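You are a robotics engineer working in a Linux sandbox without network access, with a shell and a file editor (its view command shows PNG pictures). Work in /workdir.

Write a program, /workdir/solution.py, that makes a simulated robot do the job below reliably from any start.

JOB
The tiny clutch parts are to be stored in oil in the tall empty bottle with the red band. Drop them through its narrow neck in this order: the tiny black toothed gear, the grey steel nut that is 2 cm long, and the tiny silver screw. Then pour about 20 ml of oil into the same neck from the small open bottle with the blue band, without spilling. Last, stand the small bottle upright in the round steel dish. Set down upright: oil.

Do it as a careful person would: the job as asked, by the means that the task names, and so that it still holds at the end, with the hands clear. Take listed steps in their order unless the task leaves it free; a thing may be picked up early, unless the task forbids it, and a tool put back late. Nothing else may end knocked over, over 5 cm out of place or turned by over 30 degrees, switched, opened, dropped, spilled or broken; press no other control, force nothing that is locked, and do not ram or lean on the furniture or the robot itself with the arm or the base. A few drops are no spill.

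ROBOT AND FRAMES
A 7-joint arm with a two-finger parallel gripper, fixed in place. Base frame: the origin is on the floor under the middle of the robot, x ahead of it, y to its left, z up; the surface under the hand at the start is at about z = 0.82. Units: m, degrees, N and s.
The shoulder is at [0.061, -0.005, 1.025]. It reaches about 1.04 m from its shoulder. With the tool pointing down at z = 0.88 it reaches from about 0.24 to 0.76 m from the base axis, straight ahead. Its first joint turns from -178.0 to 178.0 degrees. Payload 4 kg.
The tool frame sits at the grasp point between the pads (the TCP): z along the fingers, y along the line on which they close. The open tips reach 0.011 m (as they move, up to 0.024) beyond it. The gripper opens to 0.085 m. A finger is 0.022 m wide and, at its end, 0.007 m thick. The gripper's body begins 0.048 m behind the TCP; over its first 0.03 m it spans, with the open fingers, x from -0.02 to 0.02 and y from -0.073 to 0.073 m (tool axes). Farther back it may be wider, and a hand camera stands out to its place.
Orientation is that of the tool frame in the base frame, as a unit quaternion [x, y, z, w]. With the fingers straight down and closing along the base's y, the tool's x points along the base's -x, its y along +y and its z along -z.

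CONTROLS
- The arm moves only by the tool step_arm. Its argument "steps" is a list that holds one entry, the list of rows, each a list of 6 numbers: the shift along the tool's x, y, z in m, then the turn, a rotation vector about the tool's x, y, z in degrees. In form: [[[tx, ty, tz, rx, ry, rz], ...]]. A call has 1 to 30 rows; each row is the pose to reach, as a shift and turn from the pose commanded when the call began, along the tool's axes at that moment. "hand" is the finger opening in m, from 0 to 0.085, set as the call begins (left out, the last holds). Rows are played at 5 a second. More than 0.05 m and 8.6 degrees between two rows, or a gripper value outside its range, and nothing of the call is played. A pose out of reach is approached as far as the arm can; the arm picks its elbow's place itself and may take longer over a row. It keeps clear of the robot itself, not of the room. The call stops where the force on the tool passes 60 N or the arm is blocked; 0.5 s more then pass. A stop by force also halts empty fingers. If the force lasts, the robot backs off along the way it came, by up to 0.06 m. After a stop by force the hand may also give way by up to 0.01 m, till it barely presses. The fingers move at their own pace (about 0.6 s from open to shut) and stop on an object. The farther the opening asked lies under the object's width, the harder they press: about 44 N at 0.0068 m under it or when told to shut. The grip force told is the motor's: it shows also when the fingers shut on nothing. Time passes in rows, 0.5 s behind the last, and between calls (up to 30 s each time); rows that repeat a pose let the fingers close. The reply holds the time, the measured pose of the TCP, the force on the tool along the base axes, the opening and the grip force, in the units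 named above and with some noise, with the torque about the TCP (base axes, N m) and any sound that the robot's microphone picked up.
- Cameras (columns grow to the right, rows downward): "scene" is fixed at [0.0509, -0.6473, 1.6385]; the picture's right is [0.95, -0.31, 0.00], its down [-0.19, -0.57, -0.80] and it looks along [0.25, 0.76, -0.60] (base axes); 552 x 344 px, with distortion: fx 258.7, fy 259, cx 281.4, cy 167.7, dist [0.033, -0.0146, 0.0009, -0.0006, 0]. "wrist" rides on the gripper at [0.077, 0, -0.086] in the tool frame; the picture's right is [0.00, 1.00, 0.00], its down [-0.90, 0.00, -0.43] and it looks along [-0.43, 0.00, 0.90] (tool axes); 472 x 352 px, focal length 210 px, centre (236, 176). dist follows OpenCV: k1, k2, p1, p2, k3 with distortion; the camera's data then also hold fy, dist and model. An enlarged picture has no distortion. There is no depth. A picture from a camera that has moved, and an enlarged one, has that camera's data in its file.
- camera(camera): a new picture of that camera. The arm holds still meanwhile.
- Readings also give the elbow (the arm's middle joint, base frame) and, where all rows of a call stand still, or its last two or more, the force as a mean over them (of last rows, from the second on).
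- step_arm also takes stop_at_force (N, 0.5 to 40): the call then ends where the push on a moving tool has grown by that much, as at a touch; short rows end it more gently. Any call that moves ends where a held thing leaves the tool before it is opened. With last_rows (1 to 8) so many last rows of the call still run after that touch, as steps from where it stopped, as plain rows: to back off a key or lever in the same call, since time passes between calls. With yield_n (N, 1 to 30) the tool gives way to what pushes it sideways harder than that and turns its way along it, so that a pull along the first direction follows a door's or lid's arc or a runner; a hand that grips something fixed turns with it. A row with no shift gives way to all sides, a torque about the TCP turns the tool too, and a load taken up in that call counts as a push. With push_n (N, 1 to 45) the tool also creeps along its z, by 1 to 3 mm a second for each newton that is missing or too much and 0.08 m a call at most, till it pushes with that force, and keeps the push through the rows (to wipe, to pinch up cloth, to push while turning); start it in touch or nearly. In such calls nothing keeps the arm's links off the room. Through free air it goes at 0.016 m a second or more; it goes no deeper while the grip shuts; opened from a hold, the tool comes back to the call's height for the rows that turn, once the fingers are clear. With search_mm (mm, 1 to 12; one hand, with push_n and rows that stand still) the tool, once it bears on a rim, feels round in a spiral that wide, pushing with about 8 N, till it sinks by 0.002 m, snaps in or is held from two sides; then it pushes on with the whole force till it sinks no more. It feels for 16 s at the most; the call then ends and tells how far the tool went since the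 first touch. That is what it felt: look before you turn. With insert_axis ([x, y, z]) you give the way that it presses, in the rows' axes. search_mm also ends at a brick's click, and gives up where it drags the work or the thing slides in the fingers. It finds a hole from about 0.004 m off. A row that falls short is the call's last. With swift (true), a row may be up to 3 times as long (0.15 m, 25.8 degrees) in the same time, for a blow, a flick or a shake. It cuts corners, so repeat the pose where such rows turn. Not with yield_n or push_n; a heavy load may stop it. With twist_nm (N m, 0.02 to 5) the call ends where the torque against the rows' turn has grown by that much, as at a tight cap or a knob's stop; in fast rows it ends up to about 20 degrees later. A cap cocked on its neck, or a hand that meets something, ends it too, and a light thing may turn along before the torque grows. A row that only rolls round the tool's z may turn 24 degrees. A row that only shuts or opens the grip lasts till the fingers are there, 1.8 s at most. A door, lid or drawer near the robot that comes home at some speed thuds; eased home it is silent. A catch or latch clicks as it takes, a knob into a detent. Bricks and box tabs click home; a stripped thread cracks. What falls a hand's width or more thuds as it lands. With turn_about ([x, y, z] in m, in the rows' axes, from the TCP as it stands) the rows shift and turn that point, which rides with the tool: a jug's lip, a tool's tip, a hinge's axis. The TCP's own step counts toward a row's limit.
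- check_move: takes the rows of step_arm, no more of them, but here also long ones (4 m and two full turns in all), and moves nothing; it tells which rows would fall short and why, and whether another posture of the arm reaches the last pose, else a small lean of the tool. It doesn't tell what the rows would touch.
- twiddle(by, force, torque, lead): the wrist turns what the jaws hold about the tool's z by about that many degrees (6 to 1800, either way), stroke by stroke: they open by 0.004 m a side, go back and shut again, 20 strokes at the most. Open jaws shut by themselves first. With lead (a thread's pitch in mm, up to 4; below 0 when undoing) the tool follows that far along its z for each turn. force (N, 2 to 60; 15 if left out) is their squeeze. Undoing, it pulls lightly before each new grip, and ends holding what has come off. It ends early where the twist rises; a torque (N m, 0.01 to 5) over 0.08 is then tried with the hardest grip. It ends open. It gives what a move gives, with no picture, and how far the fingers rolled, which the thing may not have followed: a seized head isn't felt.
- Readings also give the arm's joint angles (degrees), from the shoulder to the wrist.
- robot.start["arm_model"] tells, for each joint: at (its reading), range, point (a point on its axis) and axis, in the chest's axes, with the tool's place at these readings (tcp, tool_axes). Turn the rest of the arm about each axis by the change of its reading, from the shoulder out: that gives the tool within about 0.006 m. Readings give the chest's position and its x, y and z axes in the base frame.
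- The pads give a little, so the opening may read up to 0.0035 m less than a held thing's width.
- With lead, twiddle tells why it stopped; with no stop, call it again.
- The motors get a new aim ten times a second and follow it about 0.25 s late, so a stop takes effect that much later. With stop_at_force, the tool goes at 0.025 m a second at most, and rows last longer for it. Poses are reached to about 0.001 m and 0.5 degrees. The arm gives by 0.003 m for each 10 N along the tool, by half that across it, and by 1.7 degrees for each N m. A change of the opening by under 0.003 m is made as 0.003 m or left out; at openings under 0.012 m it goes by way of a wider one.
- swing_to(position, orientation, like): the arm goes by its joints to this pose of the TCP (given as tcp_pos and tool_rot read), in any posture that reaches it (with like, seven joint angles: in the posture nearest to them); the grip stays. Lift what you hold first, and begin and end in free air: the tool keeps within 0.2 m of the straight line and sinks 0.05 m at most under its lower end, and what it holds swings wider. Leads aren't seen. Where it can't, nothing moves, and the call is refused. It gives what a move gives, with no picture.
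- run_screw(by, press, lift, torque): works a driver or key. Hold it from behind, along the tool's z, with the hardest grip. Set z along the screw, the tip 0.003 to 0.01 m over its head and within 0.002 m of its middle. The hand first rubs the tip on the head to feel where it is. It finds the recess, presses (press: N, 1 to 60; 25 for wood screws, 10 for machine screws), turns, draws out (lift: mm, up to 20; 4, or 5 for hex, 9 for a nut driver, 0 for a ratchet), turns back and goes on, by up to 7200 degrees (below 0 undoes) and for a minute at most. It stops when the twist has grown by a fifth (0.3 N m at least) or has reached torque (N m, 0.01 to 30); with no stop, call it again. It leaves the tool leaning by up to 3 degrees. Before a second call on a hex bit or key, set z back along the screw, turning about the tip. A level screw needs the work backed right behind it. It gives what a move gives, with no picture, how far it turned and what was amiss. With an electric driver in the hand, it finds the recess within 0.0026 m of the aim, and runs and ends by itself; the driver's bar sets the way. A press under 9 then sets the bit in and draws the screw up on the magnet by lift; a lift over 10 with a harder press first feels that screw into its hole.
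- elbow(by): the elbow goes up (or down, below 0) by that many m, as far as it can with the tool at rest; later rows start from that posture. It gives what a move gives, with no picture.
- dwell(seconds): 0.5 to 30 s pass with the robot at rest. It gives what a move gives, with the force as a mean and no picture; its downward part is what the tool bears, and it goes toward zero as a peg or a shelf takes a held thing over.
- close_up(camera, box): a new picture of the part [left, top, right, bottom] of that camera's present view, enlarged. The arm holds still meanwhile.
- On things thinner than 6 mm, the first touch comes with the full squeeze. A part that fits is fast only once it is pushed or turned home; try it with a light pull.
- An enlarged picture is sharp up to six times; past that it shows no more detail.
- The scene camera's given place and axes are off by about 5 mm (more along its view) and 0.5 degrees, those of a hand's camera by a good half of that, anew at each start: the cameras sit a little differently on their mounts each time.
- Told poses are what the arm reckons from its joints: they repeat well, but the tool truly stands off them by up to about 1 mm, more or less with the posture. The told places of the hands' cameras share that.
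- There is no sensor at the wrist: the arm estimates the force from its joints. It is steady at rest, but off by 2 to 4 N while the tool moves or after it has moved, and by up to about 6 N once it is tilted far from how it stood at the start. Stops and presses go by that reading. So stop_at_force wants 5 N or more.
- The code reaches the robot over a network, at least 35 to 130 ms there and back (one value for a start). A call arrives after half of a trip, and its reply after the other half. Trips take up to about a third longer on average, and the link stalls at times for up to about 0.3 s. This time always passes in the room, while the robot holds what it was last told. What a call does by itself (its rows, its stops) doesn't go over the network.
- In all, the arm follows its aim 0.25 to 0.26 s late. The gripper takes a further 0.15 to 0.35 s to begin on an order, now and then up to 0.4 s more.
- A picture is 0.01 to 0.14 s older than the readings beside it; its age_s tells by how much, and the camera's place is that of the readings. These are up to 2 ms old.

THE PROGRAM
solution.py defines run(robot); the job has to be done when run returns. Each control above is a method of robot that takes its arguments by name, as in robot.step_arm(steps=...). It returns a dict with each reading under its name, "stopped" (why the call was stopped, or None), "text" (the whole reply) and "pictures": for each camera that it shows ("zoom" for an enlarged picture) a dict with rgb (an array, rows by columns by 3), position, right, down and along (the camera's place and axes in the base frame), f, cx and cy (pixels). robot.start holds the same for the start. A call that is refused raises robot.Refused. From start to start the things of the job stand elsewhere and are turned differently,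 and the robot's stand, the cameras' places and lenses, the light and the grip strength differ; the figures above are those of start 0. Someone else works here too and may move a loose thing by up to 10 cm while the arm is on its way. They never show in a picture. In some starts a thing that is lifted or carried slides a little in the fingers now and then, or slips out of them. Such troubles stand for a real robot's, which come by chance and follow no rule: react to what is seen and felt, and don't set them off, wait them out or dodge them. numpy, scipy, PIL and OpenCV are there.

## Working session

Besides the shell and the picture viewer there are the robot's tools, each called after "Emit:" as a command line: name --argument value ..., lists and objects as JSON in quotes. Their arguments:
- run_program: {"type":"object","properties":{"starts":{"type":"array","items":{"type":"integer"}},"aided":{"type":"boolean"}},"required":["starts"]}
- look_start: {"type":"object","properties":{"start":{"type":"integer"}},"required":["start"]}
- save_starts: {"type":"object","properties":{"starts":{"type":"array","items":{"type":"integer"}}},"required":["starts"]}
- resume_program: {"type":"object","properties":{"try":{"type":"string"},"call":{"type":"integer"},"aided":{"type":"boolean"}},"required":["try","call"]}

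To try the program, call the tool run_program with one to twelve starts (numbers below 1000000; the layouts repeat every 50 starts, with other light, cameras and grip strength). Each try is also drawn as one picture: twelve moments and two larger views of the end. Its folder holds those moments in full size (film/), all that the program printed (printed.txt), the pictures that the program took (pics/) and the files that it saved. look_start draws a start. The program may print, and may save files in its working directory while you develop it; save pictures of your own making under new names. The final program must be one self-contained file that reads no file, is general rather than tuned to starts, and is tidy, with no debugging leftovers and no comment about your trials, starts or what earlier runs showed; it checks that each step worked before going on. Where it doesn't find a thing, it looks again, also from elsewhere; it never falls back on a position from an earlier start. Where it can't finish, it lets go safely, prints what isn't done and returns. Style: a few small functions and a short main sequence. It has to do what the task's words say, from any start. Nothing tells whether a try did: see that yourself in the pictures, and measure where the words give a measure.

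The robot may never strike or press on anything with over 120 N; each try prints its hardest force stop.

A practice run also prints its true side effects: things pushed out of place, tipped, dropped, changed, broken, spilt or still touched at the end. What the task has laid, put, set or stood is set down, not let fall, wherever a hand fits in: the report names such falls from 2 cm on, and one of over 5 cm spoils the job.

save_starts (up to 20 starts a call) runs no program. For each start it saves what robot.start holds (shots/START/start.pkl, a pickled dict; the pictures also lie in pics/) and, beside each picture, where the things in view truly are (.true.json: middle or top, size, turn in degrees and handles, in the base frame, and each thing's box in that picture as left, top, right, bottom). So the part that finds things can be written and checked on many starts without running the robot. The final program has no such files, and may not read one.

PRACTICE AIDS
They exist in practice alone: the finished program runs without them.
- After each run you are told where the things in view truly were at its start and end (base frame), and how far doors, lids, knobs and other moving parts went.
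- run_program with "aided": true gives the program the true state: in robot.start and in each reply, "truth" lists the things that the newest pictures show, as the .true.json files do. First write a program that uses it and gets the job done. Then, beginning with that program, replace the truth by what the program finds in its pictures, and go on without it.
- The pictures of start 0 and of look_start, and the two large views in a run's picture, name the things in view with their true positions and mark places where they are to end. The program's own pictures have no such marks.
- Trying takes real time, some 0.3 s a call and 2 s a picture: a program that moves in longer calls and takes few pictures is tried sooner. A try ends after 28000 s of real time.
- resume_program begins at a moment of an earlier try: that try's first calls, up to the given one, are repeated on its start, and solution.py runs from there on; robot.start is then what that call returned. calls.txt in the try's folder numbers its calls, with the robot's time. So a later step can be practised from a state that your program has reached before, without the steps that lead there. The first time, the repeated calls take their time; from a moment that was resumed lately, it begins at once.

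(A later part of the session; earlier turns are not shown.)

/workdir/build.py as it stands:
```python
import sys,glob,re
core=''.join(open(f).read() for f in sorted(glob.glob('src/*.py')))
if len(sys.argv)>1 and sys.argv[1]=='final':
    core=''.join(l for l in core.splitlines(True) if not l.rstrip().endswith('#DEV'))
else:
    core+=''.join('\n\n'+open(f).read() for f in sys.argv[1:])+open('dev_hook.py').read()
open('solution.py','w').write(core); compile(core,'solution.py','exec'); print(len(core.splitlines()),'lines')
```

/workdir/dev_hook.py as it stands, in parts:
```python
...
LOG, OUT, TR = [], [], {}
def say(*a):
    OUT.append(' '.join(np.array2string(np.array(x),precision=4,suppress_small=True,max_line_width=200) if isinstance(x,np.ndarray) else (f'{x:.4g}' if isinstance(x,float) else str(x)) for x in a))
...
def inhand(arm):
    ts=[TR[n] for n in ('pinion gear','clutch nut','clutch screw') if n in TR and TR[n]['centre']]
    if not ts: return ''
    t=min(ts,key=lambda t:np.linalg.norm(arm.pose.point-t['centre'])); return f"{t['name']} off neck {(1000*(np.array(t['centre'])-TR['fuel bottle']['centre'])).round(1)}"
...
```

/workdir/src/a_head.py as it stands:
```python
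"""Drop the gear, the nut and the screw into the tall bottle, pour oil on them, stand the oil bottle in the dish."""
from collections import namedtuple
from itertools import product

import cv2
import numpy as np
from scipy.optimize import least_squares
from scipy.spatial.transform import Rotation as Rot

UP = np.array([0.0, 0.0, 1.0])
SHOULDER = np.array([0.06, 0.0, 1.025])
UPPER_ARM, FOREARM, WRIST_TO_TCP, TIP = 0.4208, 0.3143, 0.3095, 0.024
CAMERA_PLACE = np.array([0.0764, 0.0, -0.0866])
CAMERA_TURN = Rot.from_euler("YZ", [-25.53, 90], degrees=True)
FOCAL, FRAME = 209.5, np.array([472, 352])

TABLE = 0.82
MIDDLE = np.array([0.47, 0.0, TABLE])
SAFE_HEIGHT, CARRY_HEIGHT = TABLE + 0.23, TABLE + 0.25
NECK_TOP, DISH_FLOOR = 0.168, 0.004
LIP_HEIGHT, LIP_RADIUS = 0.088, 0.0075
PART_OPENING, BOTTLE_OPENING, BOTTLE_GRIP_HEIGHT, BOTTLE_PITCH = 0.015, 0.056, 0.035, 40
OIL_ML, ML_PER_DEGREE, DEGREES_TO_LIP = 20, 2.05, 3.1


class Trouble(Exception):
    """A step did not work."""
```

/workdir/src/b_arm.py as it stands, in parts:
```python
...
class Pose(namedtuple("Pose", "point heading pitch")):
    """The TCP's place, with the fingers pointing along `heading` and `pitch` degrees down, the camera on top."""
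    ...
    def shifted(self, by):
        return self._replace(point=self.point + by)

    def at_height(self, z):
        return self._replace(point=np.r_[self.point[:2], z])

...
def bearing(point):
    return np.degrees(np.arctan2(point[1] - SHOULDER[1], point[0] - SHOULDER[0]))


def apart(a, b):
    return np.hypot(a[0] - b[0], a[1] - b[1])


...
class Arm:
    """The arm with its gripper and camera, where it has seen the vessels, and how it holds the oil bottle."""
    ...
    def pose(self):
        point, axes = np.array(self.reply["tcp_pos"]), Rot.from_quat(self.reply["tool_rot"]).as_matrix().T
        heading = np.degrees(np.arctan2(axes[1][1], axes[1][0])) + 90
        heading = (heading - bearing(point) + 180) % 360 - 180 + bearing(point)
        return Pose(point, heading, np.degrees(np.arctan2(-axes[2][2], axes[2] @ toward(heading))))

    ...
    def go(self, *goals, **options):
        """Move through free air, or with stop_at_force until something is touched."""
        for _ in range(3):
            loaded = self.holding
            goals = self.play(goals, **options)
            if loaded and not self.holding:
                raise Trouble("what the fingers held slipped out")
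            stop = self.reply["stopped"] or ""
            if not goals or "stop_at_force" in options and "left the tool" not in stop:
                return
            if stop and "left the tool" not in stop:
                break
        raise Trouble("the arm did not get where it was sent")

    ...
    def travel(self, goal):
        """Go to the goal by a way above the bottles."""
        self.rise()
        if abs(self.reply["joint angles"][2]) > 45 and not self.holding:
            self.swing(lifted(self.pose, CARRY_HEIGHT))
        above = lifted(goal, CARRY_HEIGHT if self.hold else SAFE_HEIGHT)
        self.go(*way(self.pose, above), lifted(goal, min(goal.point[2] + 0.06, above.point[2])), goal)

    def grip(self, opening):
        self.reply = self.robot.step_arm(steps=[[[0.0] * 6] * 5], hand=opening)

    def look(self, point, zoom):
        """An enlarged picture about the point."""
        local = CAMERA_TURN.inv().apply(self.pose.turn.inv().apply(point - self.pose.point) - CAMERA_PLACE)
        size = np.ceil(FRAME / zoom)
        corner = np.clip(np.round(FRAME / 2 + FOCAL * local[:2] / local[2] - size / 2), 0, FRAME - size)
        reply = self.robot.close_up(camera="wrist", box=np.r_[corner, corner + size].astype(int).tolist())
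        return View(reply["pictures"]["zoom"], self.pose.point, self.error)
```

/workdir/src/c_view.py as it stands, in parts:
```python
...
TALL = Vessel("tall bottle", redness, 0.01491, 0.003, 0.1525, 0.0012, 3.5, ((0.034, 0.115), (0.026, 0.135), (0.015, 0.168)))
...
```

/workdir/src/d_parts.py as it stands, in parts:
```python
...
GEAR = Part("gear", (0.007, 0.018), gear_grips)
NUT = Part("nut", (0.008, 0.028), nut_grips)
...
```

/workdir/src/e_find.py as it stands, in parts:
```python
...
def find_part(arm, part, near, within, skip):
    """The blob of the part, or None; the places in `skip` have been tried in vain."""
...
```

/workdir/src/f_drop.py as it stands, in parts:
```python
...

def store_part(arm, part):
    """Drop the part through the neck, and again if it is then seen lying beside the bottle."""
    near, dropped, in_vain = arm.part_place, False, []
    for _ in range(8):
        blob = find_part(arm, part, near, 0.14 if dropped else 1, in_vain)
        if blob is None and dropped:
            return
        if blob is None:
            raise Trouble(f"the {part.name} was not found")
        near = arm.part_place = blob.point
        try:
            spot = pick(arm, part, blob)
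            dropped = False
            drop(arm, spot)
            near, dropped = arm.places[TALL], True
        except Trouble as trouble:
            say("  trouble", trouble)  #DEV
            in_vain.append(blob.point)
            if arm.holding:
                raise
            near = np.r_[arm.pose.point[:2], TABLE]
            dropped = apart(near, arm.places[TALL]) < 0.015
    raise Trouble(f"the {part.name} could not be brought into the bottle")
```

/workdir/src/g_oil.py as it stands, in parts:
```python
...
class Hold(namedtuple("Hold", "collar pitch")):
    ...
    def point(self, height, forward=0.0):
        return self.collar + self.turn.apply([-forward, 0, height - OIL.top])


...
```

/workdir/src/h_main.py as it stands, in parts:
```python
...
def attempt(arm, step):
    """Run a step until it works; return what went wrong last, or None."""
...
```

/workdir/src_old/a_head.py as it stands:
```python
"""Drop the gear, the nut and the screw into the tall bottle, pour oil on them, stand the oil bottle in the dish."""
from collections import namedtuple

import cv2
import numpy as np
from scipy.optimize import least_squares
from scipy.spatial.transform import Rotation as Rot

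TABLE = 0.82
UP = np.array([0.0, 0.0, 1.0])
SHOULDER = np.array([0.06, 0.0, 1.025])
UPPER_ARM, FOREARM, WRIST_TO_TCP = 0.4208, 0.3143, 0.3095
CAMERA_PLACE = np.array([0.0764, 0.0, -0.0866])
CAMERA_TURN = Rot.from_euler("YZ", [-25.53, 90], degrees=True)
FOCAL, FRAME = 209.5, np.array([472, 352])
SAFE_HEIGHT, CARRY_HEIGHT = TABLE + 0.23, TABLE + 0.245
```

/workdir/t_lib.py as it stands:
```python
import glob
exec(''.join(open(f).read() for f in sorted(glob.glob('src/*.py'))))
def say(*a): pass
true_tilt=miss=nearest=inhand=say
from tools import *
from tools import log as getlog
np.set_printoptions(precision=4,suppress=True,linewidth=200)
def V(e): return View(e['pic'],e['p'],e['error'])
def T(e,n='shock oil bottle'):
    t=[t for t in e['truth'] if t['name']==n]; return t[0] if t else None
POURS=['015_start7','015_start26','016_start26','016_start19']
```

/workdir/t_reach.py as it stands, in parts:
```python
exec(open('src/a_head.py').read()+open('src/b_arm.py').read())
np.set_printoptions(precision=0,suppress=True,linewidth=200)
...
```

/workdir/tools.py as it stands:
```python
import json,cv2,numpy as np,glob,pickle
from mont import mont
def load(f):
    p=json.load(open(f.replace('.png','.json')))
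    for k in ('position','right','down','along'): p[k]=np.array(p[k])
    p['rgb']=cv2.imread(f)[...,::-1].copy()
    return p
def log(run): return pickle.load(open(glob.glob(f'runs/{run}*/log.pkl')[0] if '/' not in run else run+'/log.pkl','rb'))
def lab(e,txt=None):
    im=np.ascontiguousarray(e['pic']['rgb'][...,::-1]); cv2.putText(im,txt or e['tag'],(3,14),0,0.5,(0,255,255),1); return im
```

```bash
cd /workdir && for s in 100 101 103 106 107 108 110; do echo == $s; grep -v "blob.*False\|sight" runs/029_start$s/log.txt | cut -c1-160 | head -24; done
```

```text
== 100
calibration [-1.3895  3.0378  0.7529  1.7411 -2.6874  0.0817] 0.122 6
  blob nut [0.6682 0.1535] 11 10.9 [1.67 0.07 0.98] True clutch nut 1.7
  blob nut [0.6682 0.1534] 11.2 10.5 [1.7  0.06 0.98] True clutch nut 1.8
  blob nut [0.6683 0.1534] 10.8 10.4 [1.47 0.04 1.06] True clutch nut 1.8
  pinch 22.37 104 0.006 -0.0009591 0.1881
  gripped nut 0.008 29.6 [-0.0999 -0.0531  0.4518] [-0.1, -1.1, 0.9]
FALL [0.5383 0.1534 0.8514]
  trouble let fall
  MOVED 113 clutch nut [0.669, 0.155, 0.83] [0.577, 0.174, 0.824]
  blob nut [0.7275 0.3295] 22.9 12.1 [1.1  0.03 1.03] True front right suspension arm 7.0
  trouble there is no room to take the nut
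  blob nut [0.7273 0.3301] 22.9 11.8 [1.06 0.03 1.02] True front right suspension arm 6.3
  trouble there is no room to take the nut
  blob nut [0.7131 0.3535] 19.5 9.2 [0.72 0.09 1.65] True front right suspension arm 21.1
  blob nut [0.7272 0.3299] 22.7 11.9 [1.04 0.03 1.  ] True front right suspension arm 6.5
  trouble there is no room to take the nut
  blob nut [0.7271 0.3299] 23.1 11.7 [1.07 0.03 1.01] True front right suspension arm 6.4
  trouble there is no room to take the nut
  blob nut [0.7273 0.3298] 22.7 11.6 [1.07 0.03 0.98] True front right suspension arm 6.6
  blob nut [ 0.247  -0.0678] 13 9.3 [1.58 0.03 0.7 ] True fuel bottle 130.9
TROUBLE the nut was not found
  blob nut [0.7274 0.3295] 22.5 11.7 [1.08 0.03 1.  ] True front right suspension arm 6.9
  trouble there is no room to take the nut
  blob nut [0.7272 0.3297] 22.7 11.8 [1.07 0.03 1.05] True front right suspension arm 6.7
== 101
calibration [-2.9567 -0.5181 -3.2973  1.6697  4.6526  2.8165] 0.1297 6
  blob nut [0.7182 0.1041] 11.4 10.5 [1.73 0.06 0.96] True clutch nut 1.2
  blob nut [0.7182 0.104 ] 11.5 10.7 [1.73 0.05 0.98] True clutch nut 1.3
  blob nut [0.7182 0.1041] 10.9 10.6 [1.55 0.04 1.06] True clutch nut 1.2
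  pinch 10.2 83 0.002 -0.00084 0.09601
  trouble the hand met something above the nut
  blob nut [0.7181 0.1042] 11.3 10.2 [1.58 0.02 1.03] True clutch nut 1.2
  pinch 10.74 83 0.002 -0.0009591 0.09631
  trouble the hand met something above the nut
  blob nut [0.7178 0.1043] 11.4 10 [1.54 0.02 1.05] True clutch nut 1.4
  pinch 18.11 90 0.004 -0.0006 0.1086
  trouble the hand met something above the nut
  blob nut [0.7182 0.1043] 11.2 10.4 [1.57 0.03 1.04] True clutch nut 1.1
  pinch 7.71 90 0.002 -0.0006 0.1072
  gripped nut 0.0085 30 [ 0.3193 -0.0189  0.4   ] [1.9, 0.5, -0.8]
FALL [0.5862 0.104  0.8495]
  trouble let fall
  MOVED 155 clutch nut [0.719, 0.105, 0.83] [0.611, 0.118, 0.83]
  blob nut [0.611  0.1177] 10 10.4 [1.22 0.02 1.02] True clutch nut 0.3
  blob nut [0.6109 0.1176] 10.6 10.2 [1.49 0.02 1.04] True clutch nut 0.4
  pinch 10.41 90 0 0.006473 0.01794
  gripped nut 0.008 30.5 [ 0.5796  0.1583 -0.4   ] [1.0, 1.3, -0.3]
FALL [ 0.4809 -0.0024  0.8495]
  trouble let fall
== 103
calibration [ 2.3855  1.7794 -5.3563  0.7687 -3.1357  4.8298] 0.1313 6
  blob nut [0.7175 0.1047] 11.5 10.6 [1.72 0.06 1.  ] True clutch nut 1.6
  blob nut [0.7178 0.1045] 11.4 10 [1.53 0.03 1.06] True clutch nut 1.4
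  pinch 19.89 93 0.004 -0.0009591 0.1616
  trouble the hand met something above the nut
  blob nut [0.7183 0.1045] 10.6 10.4 [1.56 0.05 1.06] True clutch nut 0.8
  pinch 0.3497 76 0 -0.0006591 0.1295
  trouble the hand met something above the nut
  blob nut [0.7183 0.1045] 10.7 10.3 [1.53 0.05 1.09] True clutch nut 0.9
  pinch 7.734 90 0.002 -0.00084 0.1559
  gripped nut 0.0085 23.4 [ 0.221  -0.3757  0.4   ] [1.0, -0.5, 3.2]
FALL [0.5863 0.1043 0.8495]
  trouble let fall
  MOVED 125 clutch nut [0.719, 0.104, 0.83] [0.61, 0.119, 0.83]
  blob nut [0.6101 0.1189] 10.9 9.9 [1.19 0.04 1.03] True clutch nut 0.2
  blob nut [0.6101 0.1189] 11.2 10.5 [1.46 0.02 1.05] True clutch nut 0.2
  pinch 12.79 90 0 0.005996 0.05427
  gripped nut 0.008 23 [0.1449 0.2466 0.4   ] [0.6, -0.1, 1.1]
FALL [ 0.4801 -0.0011  0.8495]
  trouble let fall
  MOVED 150 clutch nut [0.61, 0.119, 0.83] [0.499, 0.006, 0.83]
  blob nut [0.4989 0.0061] 11 10.6 [1.23 0.02 1.08] True clutch nut 0.1
  pinch 2.615 90 0 0.006 0.07581
  gripped nut 0.0075 22.3 [ 0.326  -0.1556  0.3   ] [0.8, 0.1, 1.3]
== 106
calibration [ 3.9805 -0.4385 -5.2816  4.1512 -0.1733 -1.6647] 0.1428 6
  blob nut [0.6186 0.1042] 11.2 10.5 [1.71 0.06 1.01] True clutch nut 0.5
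  blob nut [0.6187 0.1041] 10.9 10.7 [1.71 0.06 1.  ] True clutch nut 0.4
  blob nut [0.6187 0.1043] 10.3 10.4 [1.52 0.03 1.05] True clutch nut 0.4
  pinch 1.757 83 0 -0.0009591 0.07525
  gripped nut 0.0084 42.9 [-0.1846  0.2206 -0.6617] [-0.5, -0.6, 0.3]
FALL [ 0.4858 -0.0158  0.8507]
  trouble let fall
  MOVED 91 clutch nut [0.619, 0.104, 0.83] [0.512, -0.006, 0.83]
  blob nut [ 0.5122 -0.0067] 10.6 9.7 [1.38 0.03 1.05] True clutch nut 0.7
  pinch -0.3898 90 0 0.0057 0.08406
  gripped nut 0 34.9 [ 0.2081  0.1143 -0.1   ] [-0.6, 0.0, -1.0]
  trouble the nut was not caught
  MOVED 111 clutch nut [0.512, -0.006, 0.83] [0.503, 0.051, 0.83]
  blob nut [0.503  0.0508] 10.2 10.5 [1.37 0.02 1.05] True clutch nut 0.2
  pinch 7.277 90 0 0.006359 0.04318
  gripped nut 0.0081 42.6 [ 0.0002  0.2588 -0.1   ] [1.1, 0.9, -1.4]
FALL [0.373  0.0508 0.8495]
  trouble let fall
  MOVED 134 clutch nut [0.503, 0.051, 0.83] [0.378, 0.052, 0.83]
  MOVED 134 shock oil bottle [0.41, 0.099, 0.864] [0.417, 0.109, 0.864]
  blob nut [0.3779 0.0523] 11.3 10.5 [1.2  0.02 1.09] True clutch nut 0.3
  pinch 11.26 90 0 0.006054 0.02007
  gripped nut 0.0084 42.9 [-0.1514 -0.7558 -0.1   ] [-0.5, -0.7, 1.5]
== 107
calibration [-0.7454  0.3729  0.1834 -0.6434 -1.2648  3.5527] 0.07308 6
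  blob nut [0.6689 0.0558] 10.9 10.3 [1.71 0.06 0.99] True clutch nut 0.8
  blob nut [0.6686 0.0558] 10.6 10.3 [1.55 0.02 1.05] True clutch nut 0.9
  pinch 9.205 90 0.002 -0.0009 0.1888
  trouble the hand met something above the nut
  blob nut [0.6689 0.0556] 10.2 10.3 [1.54 0.03 1.05] True clutch nut 0.6
  pinch 6.44 90 0.002 -0.0009591 0.1894
  trouble the hand met something above the nut
  blob nut [0.669  0.0558] 10.3 10.2 [1.53 0.05 1.05] True clutch nut 0.8
  pinch 15.43 90 0.004 -0.0006 0.1865
  gripped nut 0.0083 26.6 [ 0.5061 -0.082   0.1   ] [0.2, -0.1, -1.2]
FALL [0.5352 0.0548 0.8495]
  trouble let fall
  MOVED 111 clutch nut [0.669, 0.055, 0.83] [0.56, 0.065, 0.83]
  blob nut [0.5602 0.0662] 10.2 10.5 [1.17 0.03 1.02] True clutch nut 1.3
  blob nut [0.5598 0.0663] 10.9 10.6 [1.42 0.03 1.07] True clutch nut 1.3
  pinch 10.02 90 0 0.006591 0.1306
  gripped nut 0 21.3 [ 0.8642 -0.4576  0.5   ] [-1.4, -0.6, -1.2]
  trouble the nut was not caught
  MOVED 131 clutch nut [0.56, 0.065, 0.83] [0.486, 0.11, 0.83]
  blob nut [0.4861 0.1105] 11 10.4 [1.3  0.01 1.05] True clutch nut 0.5
  pinch 14.91 90 0 0.006173 0.1446
  gripped nut 0.0083 27.4 [ 0.3087 -0.3879  0.    ] [0.1, -1.0, -0.2]
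FALL [0.3561 0.1105 0.8495]
== 108
calibration [-0.4833 -0.4633 -3.0138 -1.8483  0.6998  0.7565] 0.1091 6
  blob nut [0.6679 0.0539] 11.4 10.7 [1.76 0.06 0.99] True clutch nut 1.1
  blob nut [0.6678 0.0543] 11.1 10.5 [1.59 0.02 1.04] True clutch nut 1.3
  pinch 17.36 104 0.004 -0.0009591 0.1058
  gripped nut 0.0085 38 [ 0.292  -1.0408  0.0518] [0.9, 0.3, 1.0]
FALL [0.5396 0.1748 0.8514]
  trouble let fall
  MOVED 79 clutch nut [0.669, 0.054, 0.83] [0.571, 0.199, 0.824]
  blob nut [0.5693 0.1977] 21.4 10.9 [0.74 0.03 1.3 ] True clutch nut 2.2
  pinch 38.7 90 0 0.00504 0.06944
  gripped nut 0.0101 38.8 [-0.0271 -0.3306  0.6   ] [1.9, 0.4, 0.2]
CENTRED
  drop 0.0101 clutch nut off neck [ 1.  0. 89.]
  trouble: on the rim 0.0101
  drop 0.0101 clutch nut off neck [ 5.  0. 88.]
  heard 111 thud
after clutch nut off neck [-15.   4. -76.]
RESULT None
end 126 198.5
== 110
calibration [ 0.947   0.2045 -1.357   1.3801  1.5944  5.0922] 0.1019 6
  blob nut [0.6675 0.1043] 11.1 10.7 [1.74 0.04 0.98] True clutch nut 1.7
  blob nut [0.6677 0.1045] 11 10.3 [1.74 0.04 1.  ] True clutch nut 1.5
  blob nut [0.6677 0.1044] 11.2 10.4 [1.53 0.01 1.05] True clutch nut 1.4
  pinch 25.79 104 0.006 -0.0009 0.2082
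  gripped nut 0.0084 35.8 [-0.1876 -0.2973  0.1518] [-0.7, -0.6, 0.9]
FALL [0.5377 0.1044 0.8514]
  trouble let fall
  MOVED 95 clutch nut [0.669, 0.105, 0.83] [0.58, 0.129, 0.824]
  MOVED 95 clutch screw [0.58, 0.116, 0.822] [0.584, 0.115, 0.822]
  blob nut [0.5775 0.1283] 21.5 11.1 [0.92 0.02 1.2 ] True clutch nut 2.6
  pinch 17.04 90 0.002 -0.0009 0.1941
  trouble the hand met something above the nut
  blob nut [0.5774 0.1285] 21.5 11.2 [0.93 0.02 1.2 ] True clutch nut 2.6
  pinch 16.87 90 0.002 -0.0009 0.1942
  trouble the hand met something above the nut
  blob nut [0.5773 0.1284] 21.5 11.1 [0.93 0.02 1.2 ] True clutch nut 2.7
  pinch 16.94 90 0.002 -0.0006 0.1942
  trouble the hand met something above the nut
  blob nut [0.5774 0.1285] 21.4 11 [0.94 0.02 1.21] True clutch nut 2.6
  pinch 17.34 90 0 -0.0009 0.1949
  trouble the hand met something above the nut
  blob nut [0.5777 0.1289] 21.4 11.2 [0.88 0.02 1.24] True clutch nut 2.3
  blob nut [0.5774 0.1286] 21.4 11.1 [0.94 0.02 1.2 ] True clutch nut 2.7
```

```bash
cd /workdir && for f in runs/0{0,1,2}[0-9]_*/log.txt; do case $f in runs/028*|runs/029*) continue;; esac; grep -H -B1 -A3 "left the tool" $f | grep -v "blob\|sight\|track" | cut -c1-200 | sed 's/runs.//; s/.log.txt//; s/stopped in row/row/; s/: the held thing left the tool; the commanded pose is//' ; done | grep -v "^--" | head -90
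```

```text
013_start0-  put 0.0085 ([0.56, 0.163, 0.827], -104.0, 3)
013_start0:stopped row 2: the held thing left the tool; the commande [0.5614, 0.1633, 0.8483] 41.9
013_start0-grip ([0.56, 0.163, 0.822], -103.0, 12) -13.0 0.0 31.2 [0.5614, 0.1633, 0.8483] [-0.5, 0.4, 1.1]
013_start0-  held 0.0 ([0.56, 0.164, 0.822], -101.0, 12)
013_start0-  over 0.0 ([0.56, 0.164, 0.822], -101.0, 12)
019_start21-  gripped nut 0.0085 30.8 [ 0.0314 -0.0488 -0.1   ] [0.4, -0.1, 1.1]
019_start21:  STOP 127 play<travel<drop<store_part row 10 [0.513, -0.1415, 1.0584]
019_start21-  heard 127 thud
019_start21-  trouble what the fingers held slipped out
019_start21-  MOVED 129 clutch nut [0.719, 0.105, 0.83] [0.567, -0.109, 0.83]
019_start8-  gripped screw 0.0079 26.9 [ 0.1415 -0.1052  1.2383] [-0.7, 0.3, 2.5]
019_start8:  STOP 364 play<rise<travel<drop<store_part row 6  [0.5837, 0.0659, 1.0501]
019_start8-  heard 364 thud
019_start8-  trouble what the fingers held slipped out
019_start8-  MOVED 366 clutch screw [0.579, 0.065, 0.822] [0.554, 0.105, 0.822]
022_start19-  gripped screw 0.0088 14.8 [0.6753 0.0895 1.1   ] [-1.0, -1.0, 3.9]
022_start19:  STOP 130 play<travel<drop<store_part row 2  [0.5103, 0.0678, 1.0515]
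022_start19-  heard 130 thud
022_start19-  trouble what the fingers held slipped out
022_start19-  MOVED 132 clutch screw [0.53, 0.116, 0.822] [0.541, 0.017, 0.822]
022_start4-  gripped screw 0.0084 34.5 [0.0344 0.4359 1.    ] [1.1, 2.3, 4.9]
022_start4:  STOP 152 play<travel<drop<store_part row 8  [0.4805, 0.0457, 1.0573]
022_start4-  heard 152 thud
022_start4-  trouble what the fingers held slipped out
022_start4-  MOVED 154 clutch screw [0.63, 0.116, 0.822] [0.506, 0.056, 0.822]
022_start9-  gripped screw 0.0077 5.6 [ 0.4345 -0.0981  3.1   ] [-0.4, -0.4, 4.6]
022_start9:  STOP 128 play<pick<store_part<attempt row 3  [0.5795, 0.0669, 0.8638]
022_start9-  trouble what the fingers held slipped out
022_start9-  pinch 6.607 90 0 0.006118 0.06874
024_start20-  pinch -1.206 90 0 0.0063 0.1242
024_start20:  STOP 167 grip<pick<store_part<attempt row 1  [0.631, 0.1175, 0.8485]
024_start20-  gripped screw 0 29 [1.346 0.099 5.3  ] [-0.3, -0.1, 0.3]
024_start20-  trouble the screw was not caught
024_start20-  MOVED 171 clutch screw [0.63, 0.116, 0.822] [0.63, 0.12, 0.822]
025_start23-RES (90, -0.0008) OK 1.2 3.3 0.0093 32.7 1.1 0.0093 0.0084 32.2 [ 0.2 -0.4 15.7]
025_start23:  STOP 195 play<dev_main<<module><_run_code row 8  [0.5593, 0.0766, 0.9219]
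025_start23-RES (0, -0.0008) SLIP 1.1 2.7 0.0049 29.4 0.9 what the fingers held slipped out
025_start23-  MOVED 199 clutch screw [0.57, 0.061, 0.822] [0.547, 0.089, 0.822]
025_start23:  STOP 205 play<dev_main<<module><_run_code row 5  [0.5307, 0.1137, 0.8794]
025_start23-RES (0, 0.0005) SLIP 0.2 0.6 0.0049 29.6 0.8 what the fingers held slipped out
025_start23-  MOVED 209 clutch screw [0.547, 0.089, 0.822] [0.539, 0.103, 0.822]
025_start23-RES (90, -0.0008) OK 1.1 2.7 0.0093 31.8 1 0.0093 0.0093 31.7 [-0.8 -0.  19.5]
025_start23-RES (0, -0.0008) OK 1.2 2.7 0.0055 7.7 1.1 0.0055 0.0055 7.1 [-2.   0.8 20.2]
025_start23:  STOP 242 play<dev_main<<module><_run_code row 5  [0.5719, 0.0687, 0.8787]
025_start23-RES (0, 0.0005) SLIP 0.5 -0.3 0.0049 29.8 1 what the fingers held slipped out
025_start23-RES (90, -0.0008) OK 1.1 2.4 0.0084 31.7 1 0.0084 0.0084 31.6 [ 0.4  0.1 19.6]
025_start23-RES (0, -0.0008) OK 1.1 3 0.0055 29.9 1.1 0.0055 0.0055 29.9 [-0.9  0.3 22.3]
025_start9-  STOP 83 play<dev_main<<module><_run_code row 8: the force on the tool changed by as much as was aske [0.5682, 0.0701, 0.8458]
025_start9:  STOP 92 play<dev_main<<module><_run_code row 5  [0.5684, 0.0722, 0.8787]
025_start9-RES (0, 0.0005) SLIP 0.3 1.5 0.0049 18.5 1.2 what the fingers held slipped out
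025_start9-  MOVED 96 clutch screw [0.569, 0.071, 0.822] [0.566, 0.06, 0.822]
025_start9-RES (90, -0.0008) OK 1.1 3.7 0.0091 21 1.1 0.0091 0.0091 20.5 [-0.3  0.4 18.8]
025_start9-RES (0, 0.0005) OK 0.3 1.3 0.0049 18.4 0.4 0.0049 0.0049 18.6 [ 0.4  0.5 21.8]
025_start9:  STOP 226 grip<dev_main<<module><_run_code<_run_module_as_main row 3  [0.5657, 0.0614, 0.8486]
025_start9-RES (90, -0.0008) MISS 1.2 4.2 0 17 5.4
025_start9-  MOVED 230 clutch screw [0.565, 0.064, 0.822] [0.564, 0.061, 0.822]
025_start9-RES (0, -0.0008) OK 1.5 2.6 0.0056 18.6 1.5 0.0056 0.0056 18.5 [ 0.7 -0.  21.3]
026_start20-RES (0, -0.0008, 0.003) OK  1.3 2.1 0.0052 32.6 1.1 0.0052 0.0052 33.2 [-1.5  0.6 17. ]
026_start20:  STOP 435 play<dev_main<<module><_run_code row 12 [0.6331, 0.1094, 0.9265]
026_start20-  heard 435 thud
026_start20-RES (0, -0.0018, 0.0) SLIP 2.2 2.5 0.0056 33.5 2.1 what the fingers held slipped out
026_start20-end 436 924.1
026_start21-RES (0, -0.0008, 0.003) OK  0.9 2.3 0.0056 28.7 1 0.0056 0.0056 28.6 [-1.6 -0.6 22.2]
026_start21:  STOP 292 play<dev_main<<module><_run_code row 7  [0.6022, 0.1399, 0.895]
026_start21-RES (0, -0.0018, 0.0) SLIP 2 5.7 0.0056 28.4 1.9 what the fingers held slipped out
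026_start21-  MOVED 296 clutch screw [0.617, 0.117, 0.822] [0.604, 0.132, 0.822]
026_start21-RES (0, -0.0008, 0.0) OK  1 4.9 0.0056 28.5 1.1 0.0056 0.0048 27.1 [-1.7 -0.8 14.5]
026_start23-RES (0, -0.0008, 0.003) OK  1.3 1.3 0.0055 29.7 1.1 0.0055 0.0049 28.9 [-1.1  0.8 24.3]
026_start23:  STOP 208 play<dev_main<<module><_run_code row 11 [0.5669, 0.0724, 0.8753]
026_start23-RES (0, -0.0008, 0.003) SLIP 1.3 1.3 0.0055 29.7 1.1 what the fingers held slipped out
026_start23-RES (0, -0.0018, 0.0) MISS 2.2 5.3 0.0049 4.5 2.1
026_start23-RES (0, -0.0008, 0.0) OK  1.1 3.7 0.0055 29.5 1 0.0049 0.0049 28.8 [-3.4 -0.1 23.2]
026_start23-  STOP 230 play<dev_main<<module><_run_code row 7: the force on the tool changed by as much as was aske [0.5785, 0.0645, 0.8462]
026_start23:  STOP 240 play<dev_main<<module><_run_code row 12 [0.5762, 0.0649, 0.9227]
026_start23-  heard 240 thud
026_start23-RES (0, -0.0008, 0.003) SLIP 1.3 2.5 0.0049 28.9 1.2 what the fingers held slipped out
026_start23-  MOVED 244 clutch screw [0.576, 0.064, 0.822] [0.564, 0.061, 0.822]
026_start23-RES (0, -0.0008, 0.0) OK  1.1 2.9 0.0055 29.4 1 0.0049 0.0049 29.1 [-0.5 -0.4 23.8]
026_start23:  STOP 272 play<dev_main<<module><_run_code row 5  [0.5721, 0.0575, 0.8772]
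026_start23-RES (0, -0.0008, 0.003) SLIP 1.2 5.1 0.0049 29 1 what the fingers held slipped out
026_start23-  MOVED 276 clutch screw [0.572, 0.057, 0.822] [0.559, 0.038, 0.822]
026_start23-  STOP 279 play<dev_main<<module><_run_code row 11: the force on the tool changed by as much as was ask [0.5602, 0.0377, 0.8442]
026_start23-RES (0, -0.0008, 0.0) OK  1 3 0.0049 29.4 0.9 0.0049 0.0049 29.3 [-2.1  0.2 19.5]
026_start23:  STOP 345 play<dev_main<<module><_run_code row 5  [0.5734, 0.068, 0.8776]
026_start23-RES (0, -0.0008, 0.003) SLIP 1.2 2.4 0.0049 28.4 1.1 what the fingers held slipped out
026_start23-  MOVED 349 clutch screw [0.573, 0.069, 0.822] [0.561, 0.064, 0.822]
026_start23:  STOP 354 play<dev_main<<module><_run_code row 5  [0.5609, 0.0627, 0.8755]
026_start23-RES (0, -0.0018, 0.0) SLIP 2 3.4 0.0052 28.9 1.8 what the fingers held slipped out
026_start23-  MOVED 358 clutch screw [0.561, 0.064, 0.822] [0.565, 0.062, 0.822]
026_start23-RES (0, -0.0008, 0.0) OK  1.2 4.1 0.0049 28.9 1.1 0.0049 0.0049 29.2 [-0.4 -0.4 19.3]grep: runs/00[0-9]_*/log.txt: No such file or directory
```

```bash
cd /workdir && grep -v "blob.*False" runs/027_start0/log.txt | cut -c1-170 | head -40; python - <<'E'
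from t_lib import *
L=getlog('runs/027_start0')
prev=None
for e in L:
    t=T(e,'pinion gear')
    if t and t['centre']!=prev: print(e['n'],e['tag'],t['centre'],t.get('tilt')); prev=t['centre']
E
```

```text
STEP find the bottles and the dish 0
  sight tall bottle 1 [1.007] 90 [2.9 0.8] -5.1
  sight tall bottle 1 [0.9908] 84 [4.4 0.5] -5.5
  sight tall bottle 1 [0.8786] 86 [1.  5.5] -5.6
  sight tall bottle 1 [1.007] 90 [0.1 3.4] -4.5
  sight tall bottle 1 [1.0074] 90 [3.2 1.1] -4.3
  sight tall bottle 1 [1.007] 90 [ 0.7 -2.4] -5
  sight tall bottle 1 [0.8576] 86 [ 0.7 -4.4] -5.2
calibration [-2.2754  0.562  -4.9262 -2.9195  0.4933  2.8677] 0.1212 6
  sight tall bottle 1 [1.0063] 90 [-0.   0.6] 0.1
  sight oil bottle 1 [1.0079] 90 [-0.3  0.1] 0.2
  sight dish 1 [1.0064] 0 [ 0.1 -0. ] 0
STEP drop in the gear 77.6
  blob gear [0.6535 0.1397] 9.6 8.6 [1.72 0.93 0.22] True pinion gear 0.8
  pinch -10 90 0.006 0.0012 0.2391
  gripped gear 0.0085 44 [-0.5061 -0.2088 -0.4   ] [-0.8, 0.7, -0.8]
INJECT drop tall bottle 0.09 100.8
  STOP 91 play<travel<drop<g<g stopped in row 14: the held thing left the tool; the commanded pose is [0.3541, 0.0344, 1.0628]
  heard 91 thud
  trouble what the fingers held slipped out
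  heard 92 thud
STEP drop in the nut 156.5
  blob nut [0.6679 0.1547] 10.6 10.4 [1.57 0.04 1.04] True clutch nut 1.3
  pinch 5 90 0.004 0.0003 0.2206
  gripped nut 0.0085 43.9 [-0.4855 -0.3903 -0.3   ] [-1.5, 1.3, 0.8]
INJECT drop tall bottle 0.02 18.02
  no sight tall bottle []
  no sight tall bottle []
  sight tall bottle 1 [1.0063] 90 [-0.4  0.5] 0.1
  sight tall bottle 1 [0.904] 86 [-0.1  0.6] -0.1
  drop 0.0075 clutch nut off neck [ 1.  0. 92.]
  heard 131 thud
STEP drop in the screw 210.9
  blob screw [0.5794 0.1674] 9.6 6.4 [1.59 0.04 1.08] True clutch screw 1.5
  pinch 89.35 90 0 0.008159 0.2043
  gripped screw 0.0048 40.4 [-0.1795 -1.4949  0.6   ] [-1.1, 0.7, 1.2]
INJECT drop tall bottle 0.05 343.5
  no sight tall bottle []
  no sight tall bottle []
  sight tall bottle 1 [1.006] 90 [-0.2  0.5] 0.3
24 guesses<search<find_vessel<survey<attempt [0.654, 0.139, 0.824] 0
```

View /workdir/runs/027_start0/film.png

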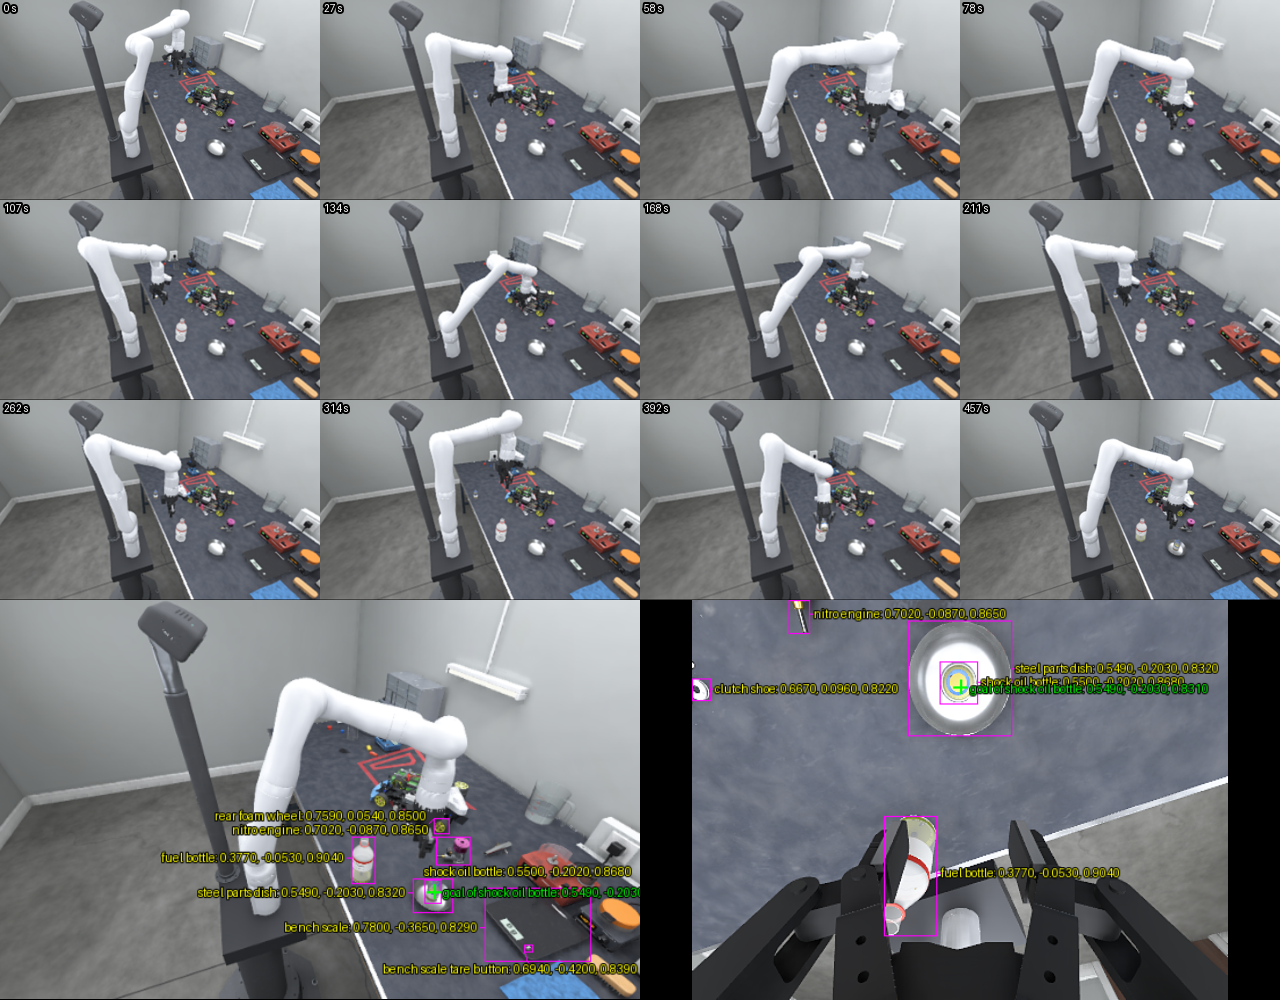

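```bash
cd /workdir && python - <<'E'
f='src/f_drop.py'
s=open(f).read()
a=s.index('def store_part')
s=s[:a]+'''def store_part(arm, part):
    """Drop the part through the neck; take it up again if it slips out or is then seen lying beside the bottle."""
    near, within, fell_over_neck, in_vain = arm.part_place, 1, False, []
    for _ in range(8):
        blob = find_part(arm, part, near, within, in_vain)
        if blob is None and fell_over_neck:
            return
        if blob is None:
            raise Trouble(f"the {part.name} was not found")
        arm.part_place = blob.point
        try:
            drop(arm, pick(arm, part, blob))
            near, within, fell_over_neck = arm.places[TALL], 0.14, True
        except Trouble as trouble:
            say("  trouble", trouble)  #DEV
            if arm.holding:
                raise
            in_vain.append(blob.point)
            near, within = np.r_[arm.pose.point[:2], TABLE], 1
            fell_over_neck = isinstance(trouble, Slip) and apart(near, arm.places[TALL]) < 0.012
    raise Trouble(f"the {part.name} could not be brought into the bottle")
'''
open(f,'w').write(s)
def sub(f,a,b):
    s=open(f).read(); assert s.count(a)==1,(f,a,s.count(a)); open(f,'w').write(s.replace(a,b))
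sub('src/a_head.py','''    """A step did not work."""
''','''    """A step did not work."""


class Slip(Trouble):
    """What the fingers held has left them."""
''')
sub('src/b_arm.py','raise Trouble("what the fingers held slipped out")','raise Slip("what the fingers held slipped out")')
E
cat > dev_nut.py <<'E'
_drop=drop; _pick=pick; _S={}
def pick(arm,part,blob):
    _S['lying']=blob.length>0.018 or part is not NUT; return _pick(arm,part,blob)
def drop(arm,spot):
    if _S['lying'] or _S.get('n',0)>3:
        _drop(arm,spot); arm.go(arm.pose.shifted(0.04*UP)); arm.look(arm.places[TALL]+NECK_TOP*UP,4); say('after',inhand(arm)); return
    _S['n']=_S.get('n',0)+1
    rng=np.random.default_rng(len(OUT))
    while True:
        p=np.r_[rng.uniform(0.44,0.52),rng.uniform(-0.15,0.12),TABLE]
        if min(apart(p,q) for q in arm.places.values())>0.13: break
        if rng.random()<0.002: break
    arm.travel(Pose(p,bearing(p)+rng.uniform(-40,40),90).at_height(SAFE_HEIGHT))
    arm.go(arm.pose._replace(pitch=65)); arm.grip(PART_OPENING); arm.go(arm.pose._replace(pitch=90)); say('FALL',p)
    raise Trouble('let fall')
def dev_main(robot):
    arm=Arm(robot); attempt(arm,survey)
    for part in (GEAR,NUT): say('RESULT',attempt(arm,lambda arm: store_part(arm,part)))
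E
python build.py dev_nut.py
```

```text
988 lines
```

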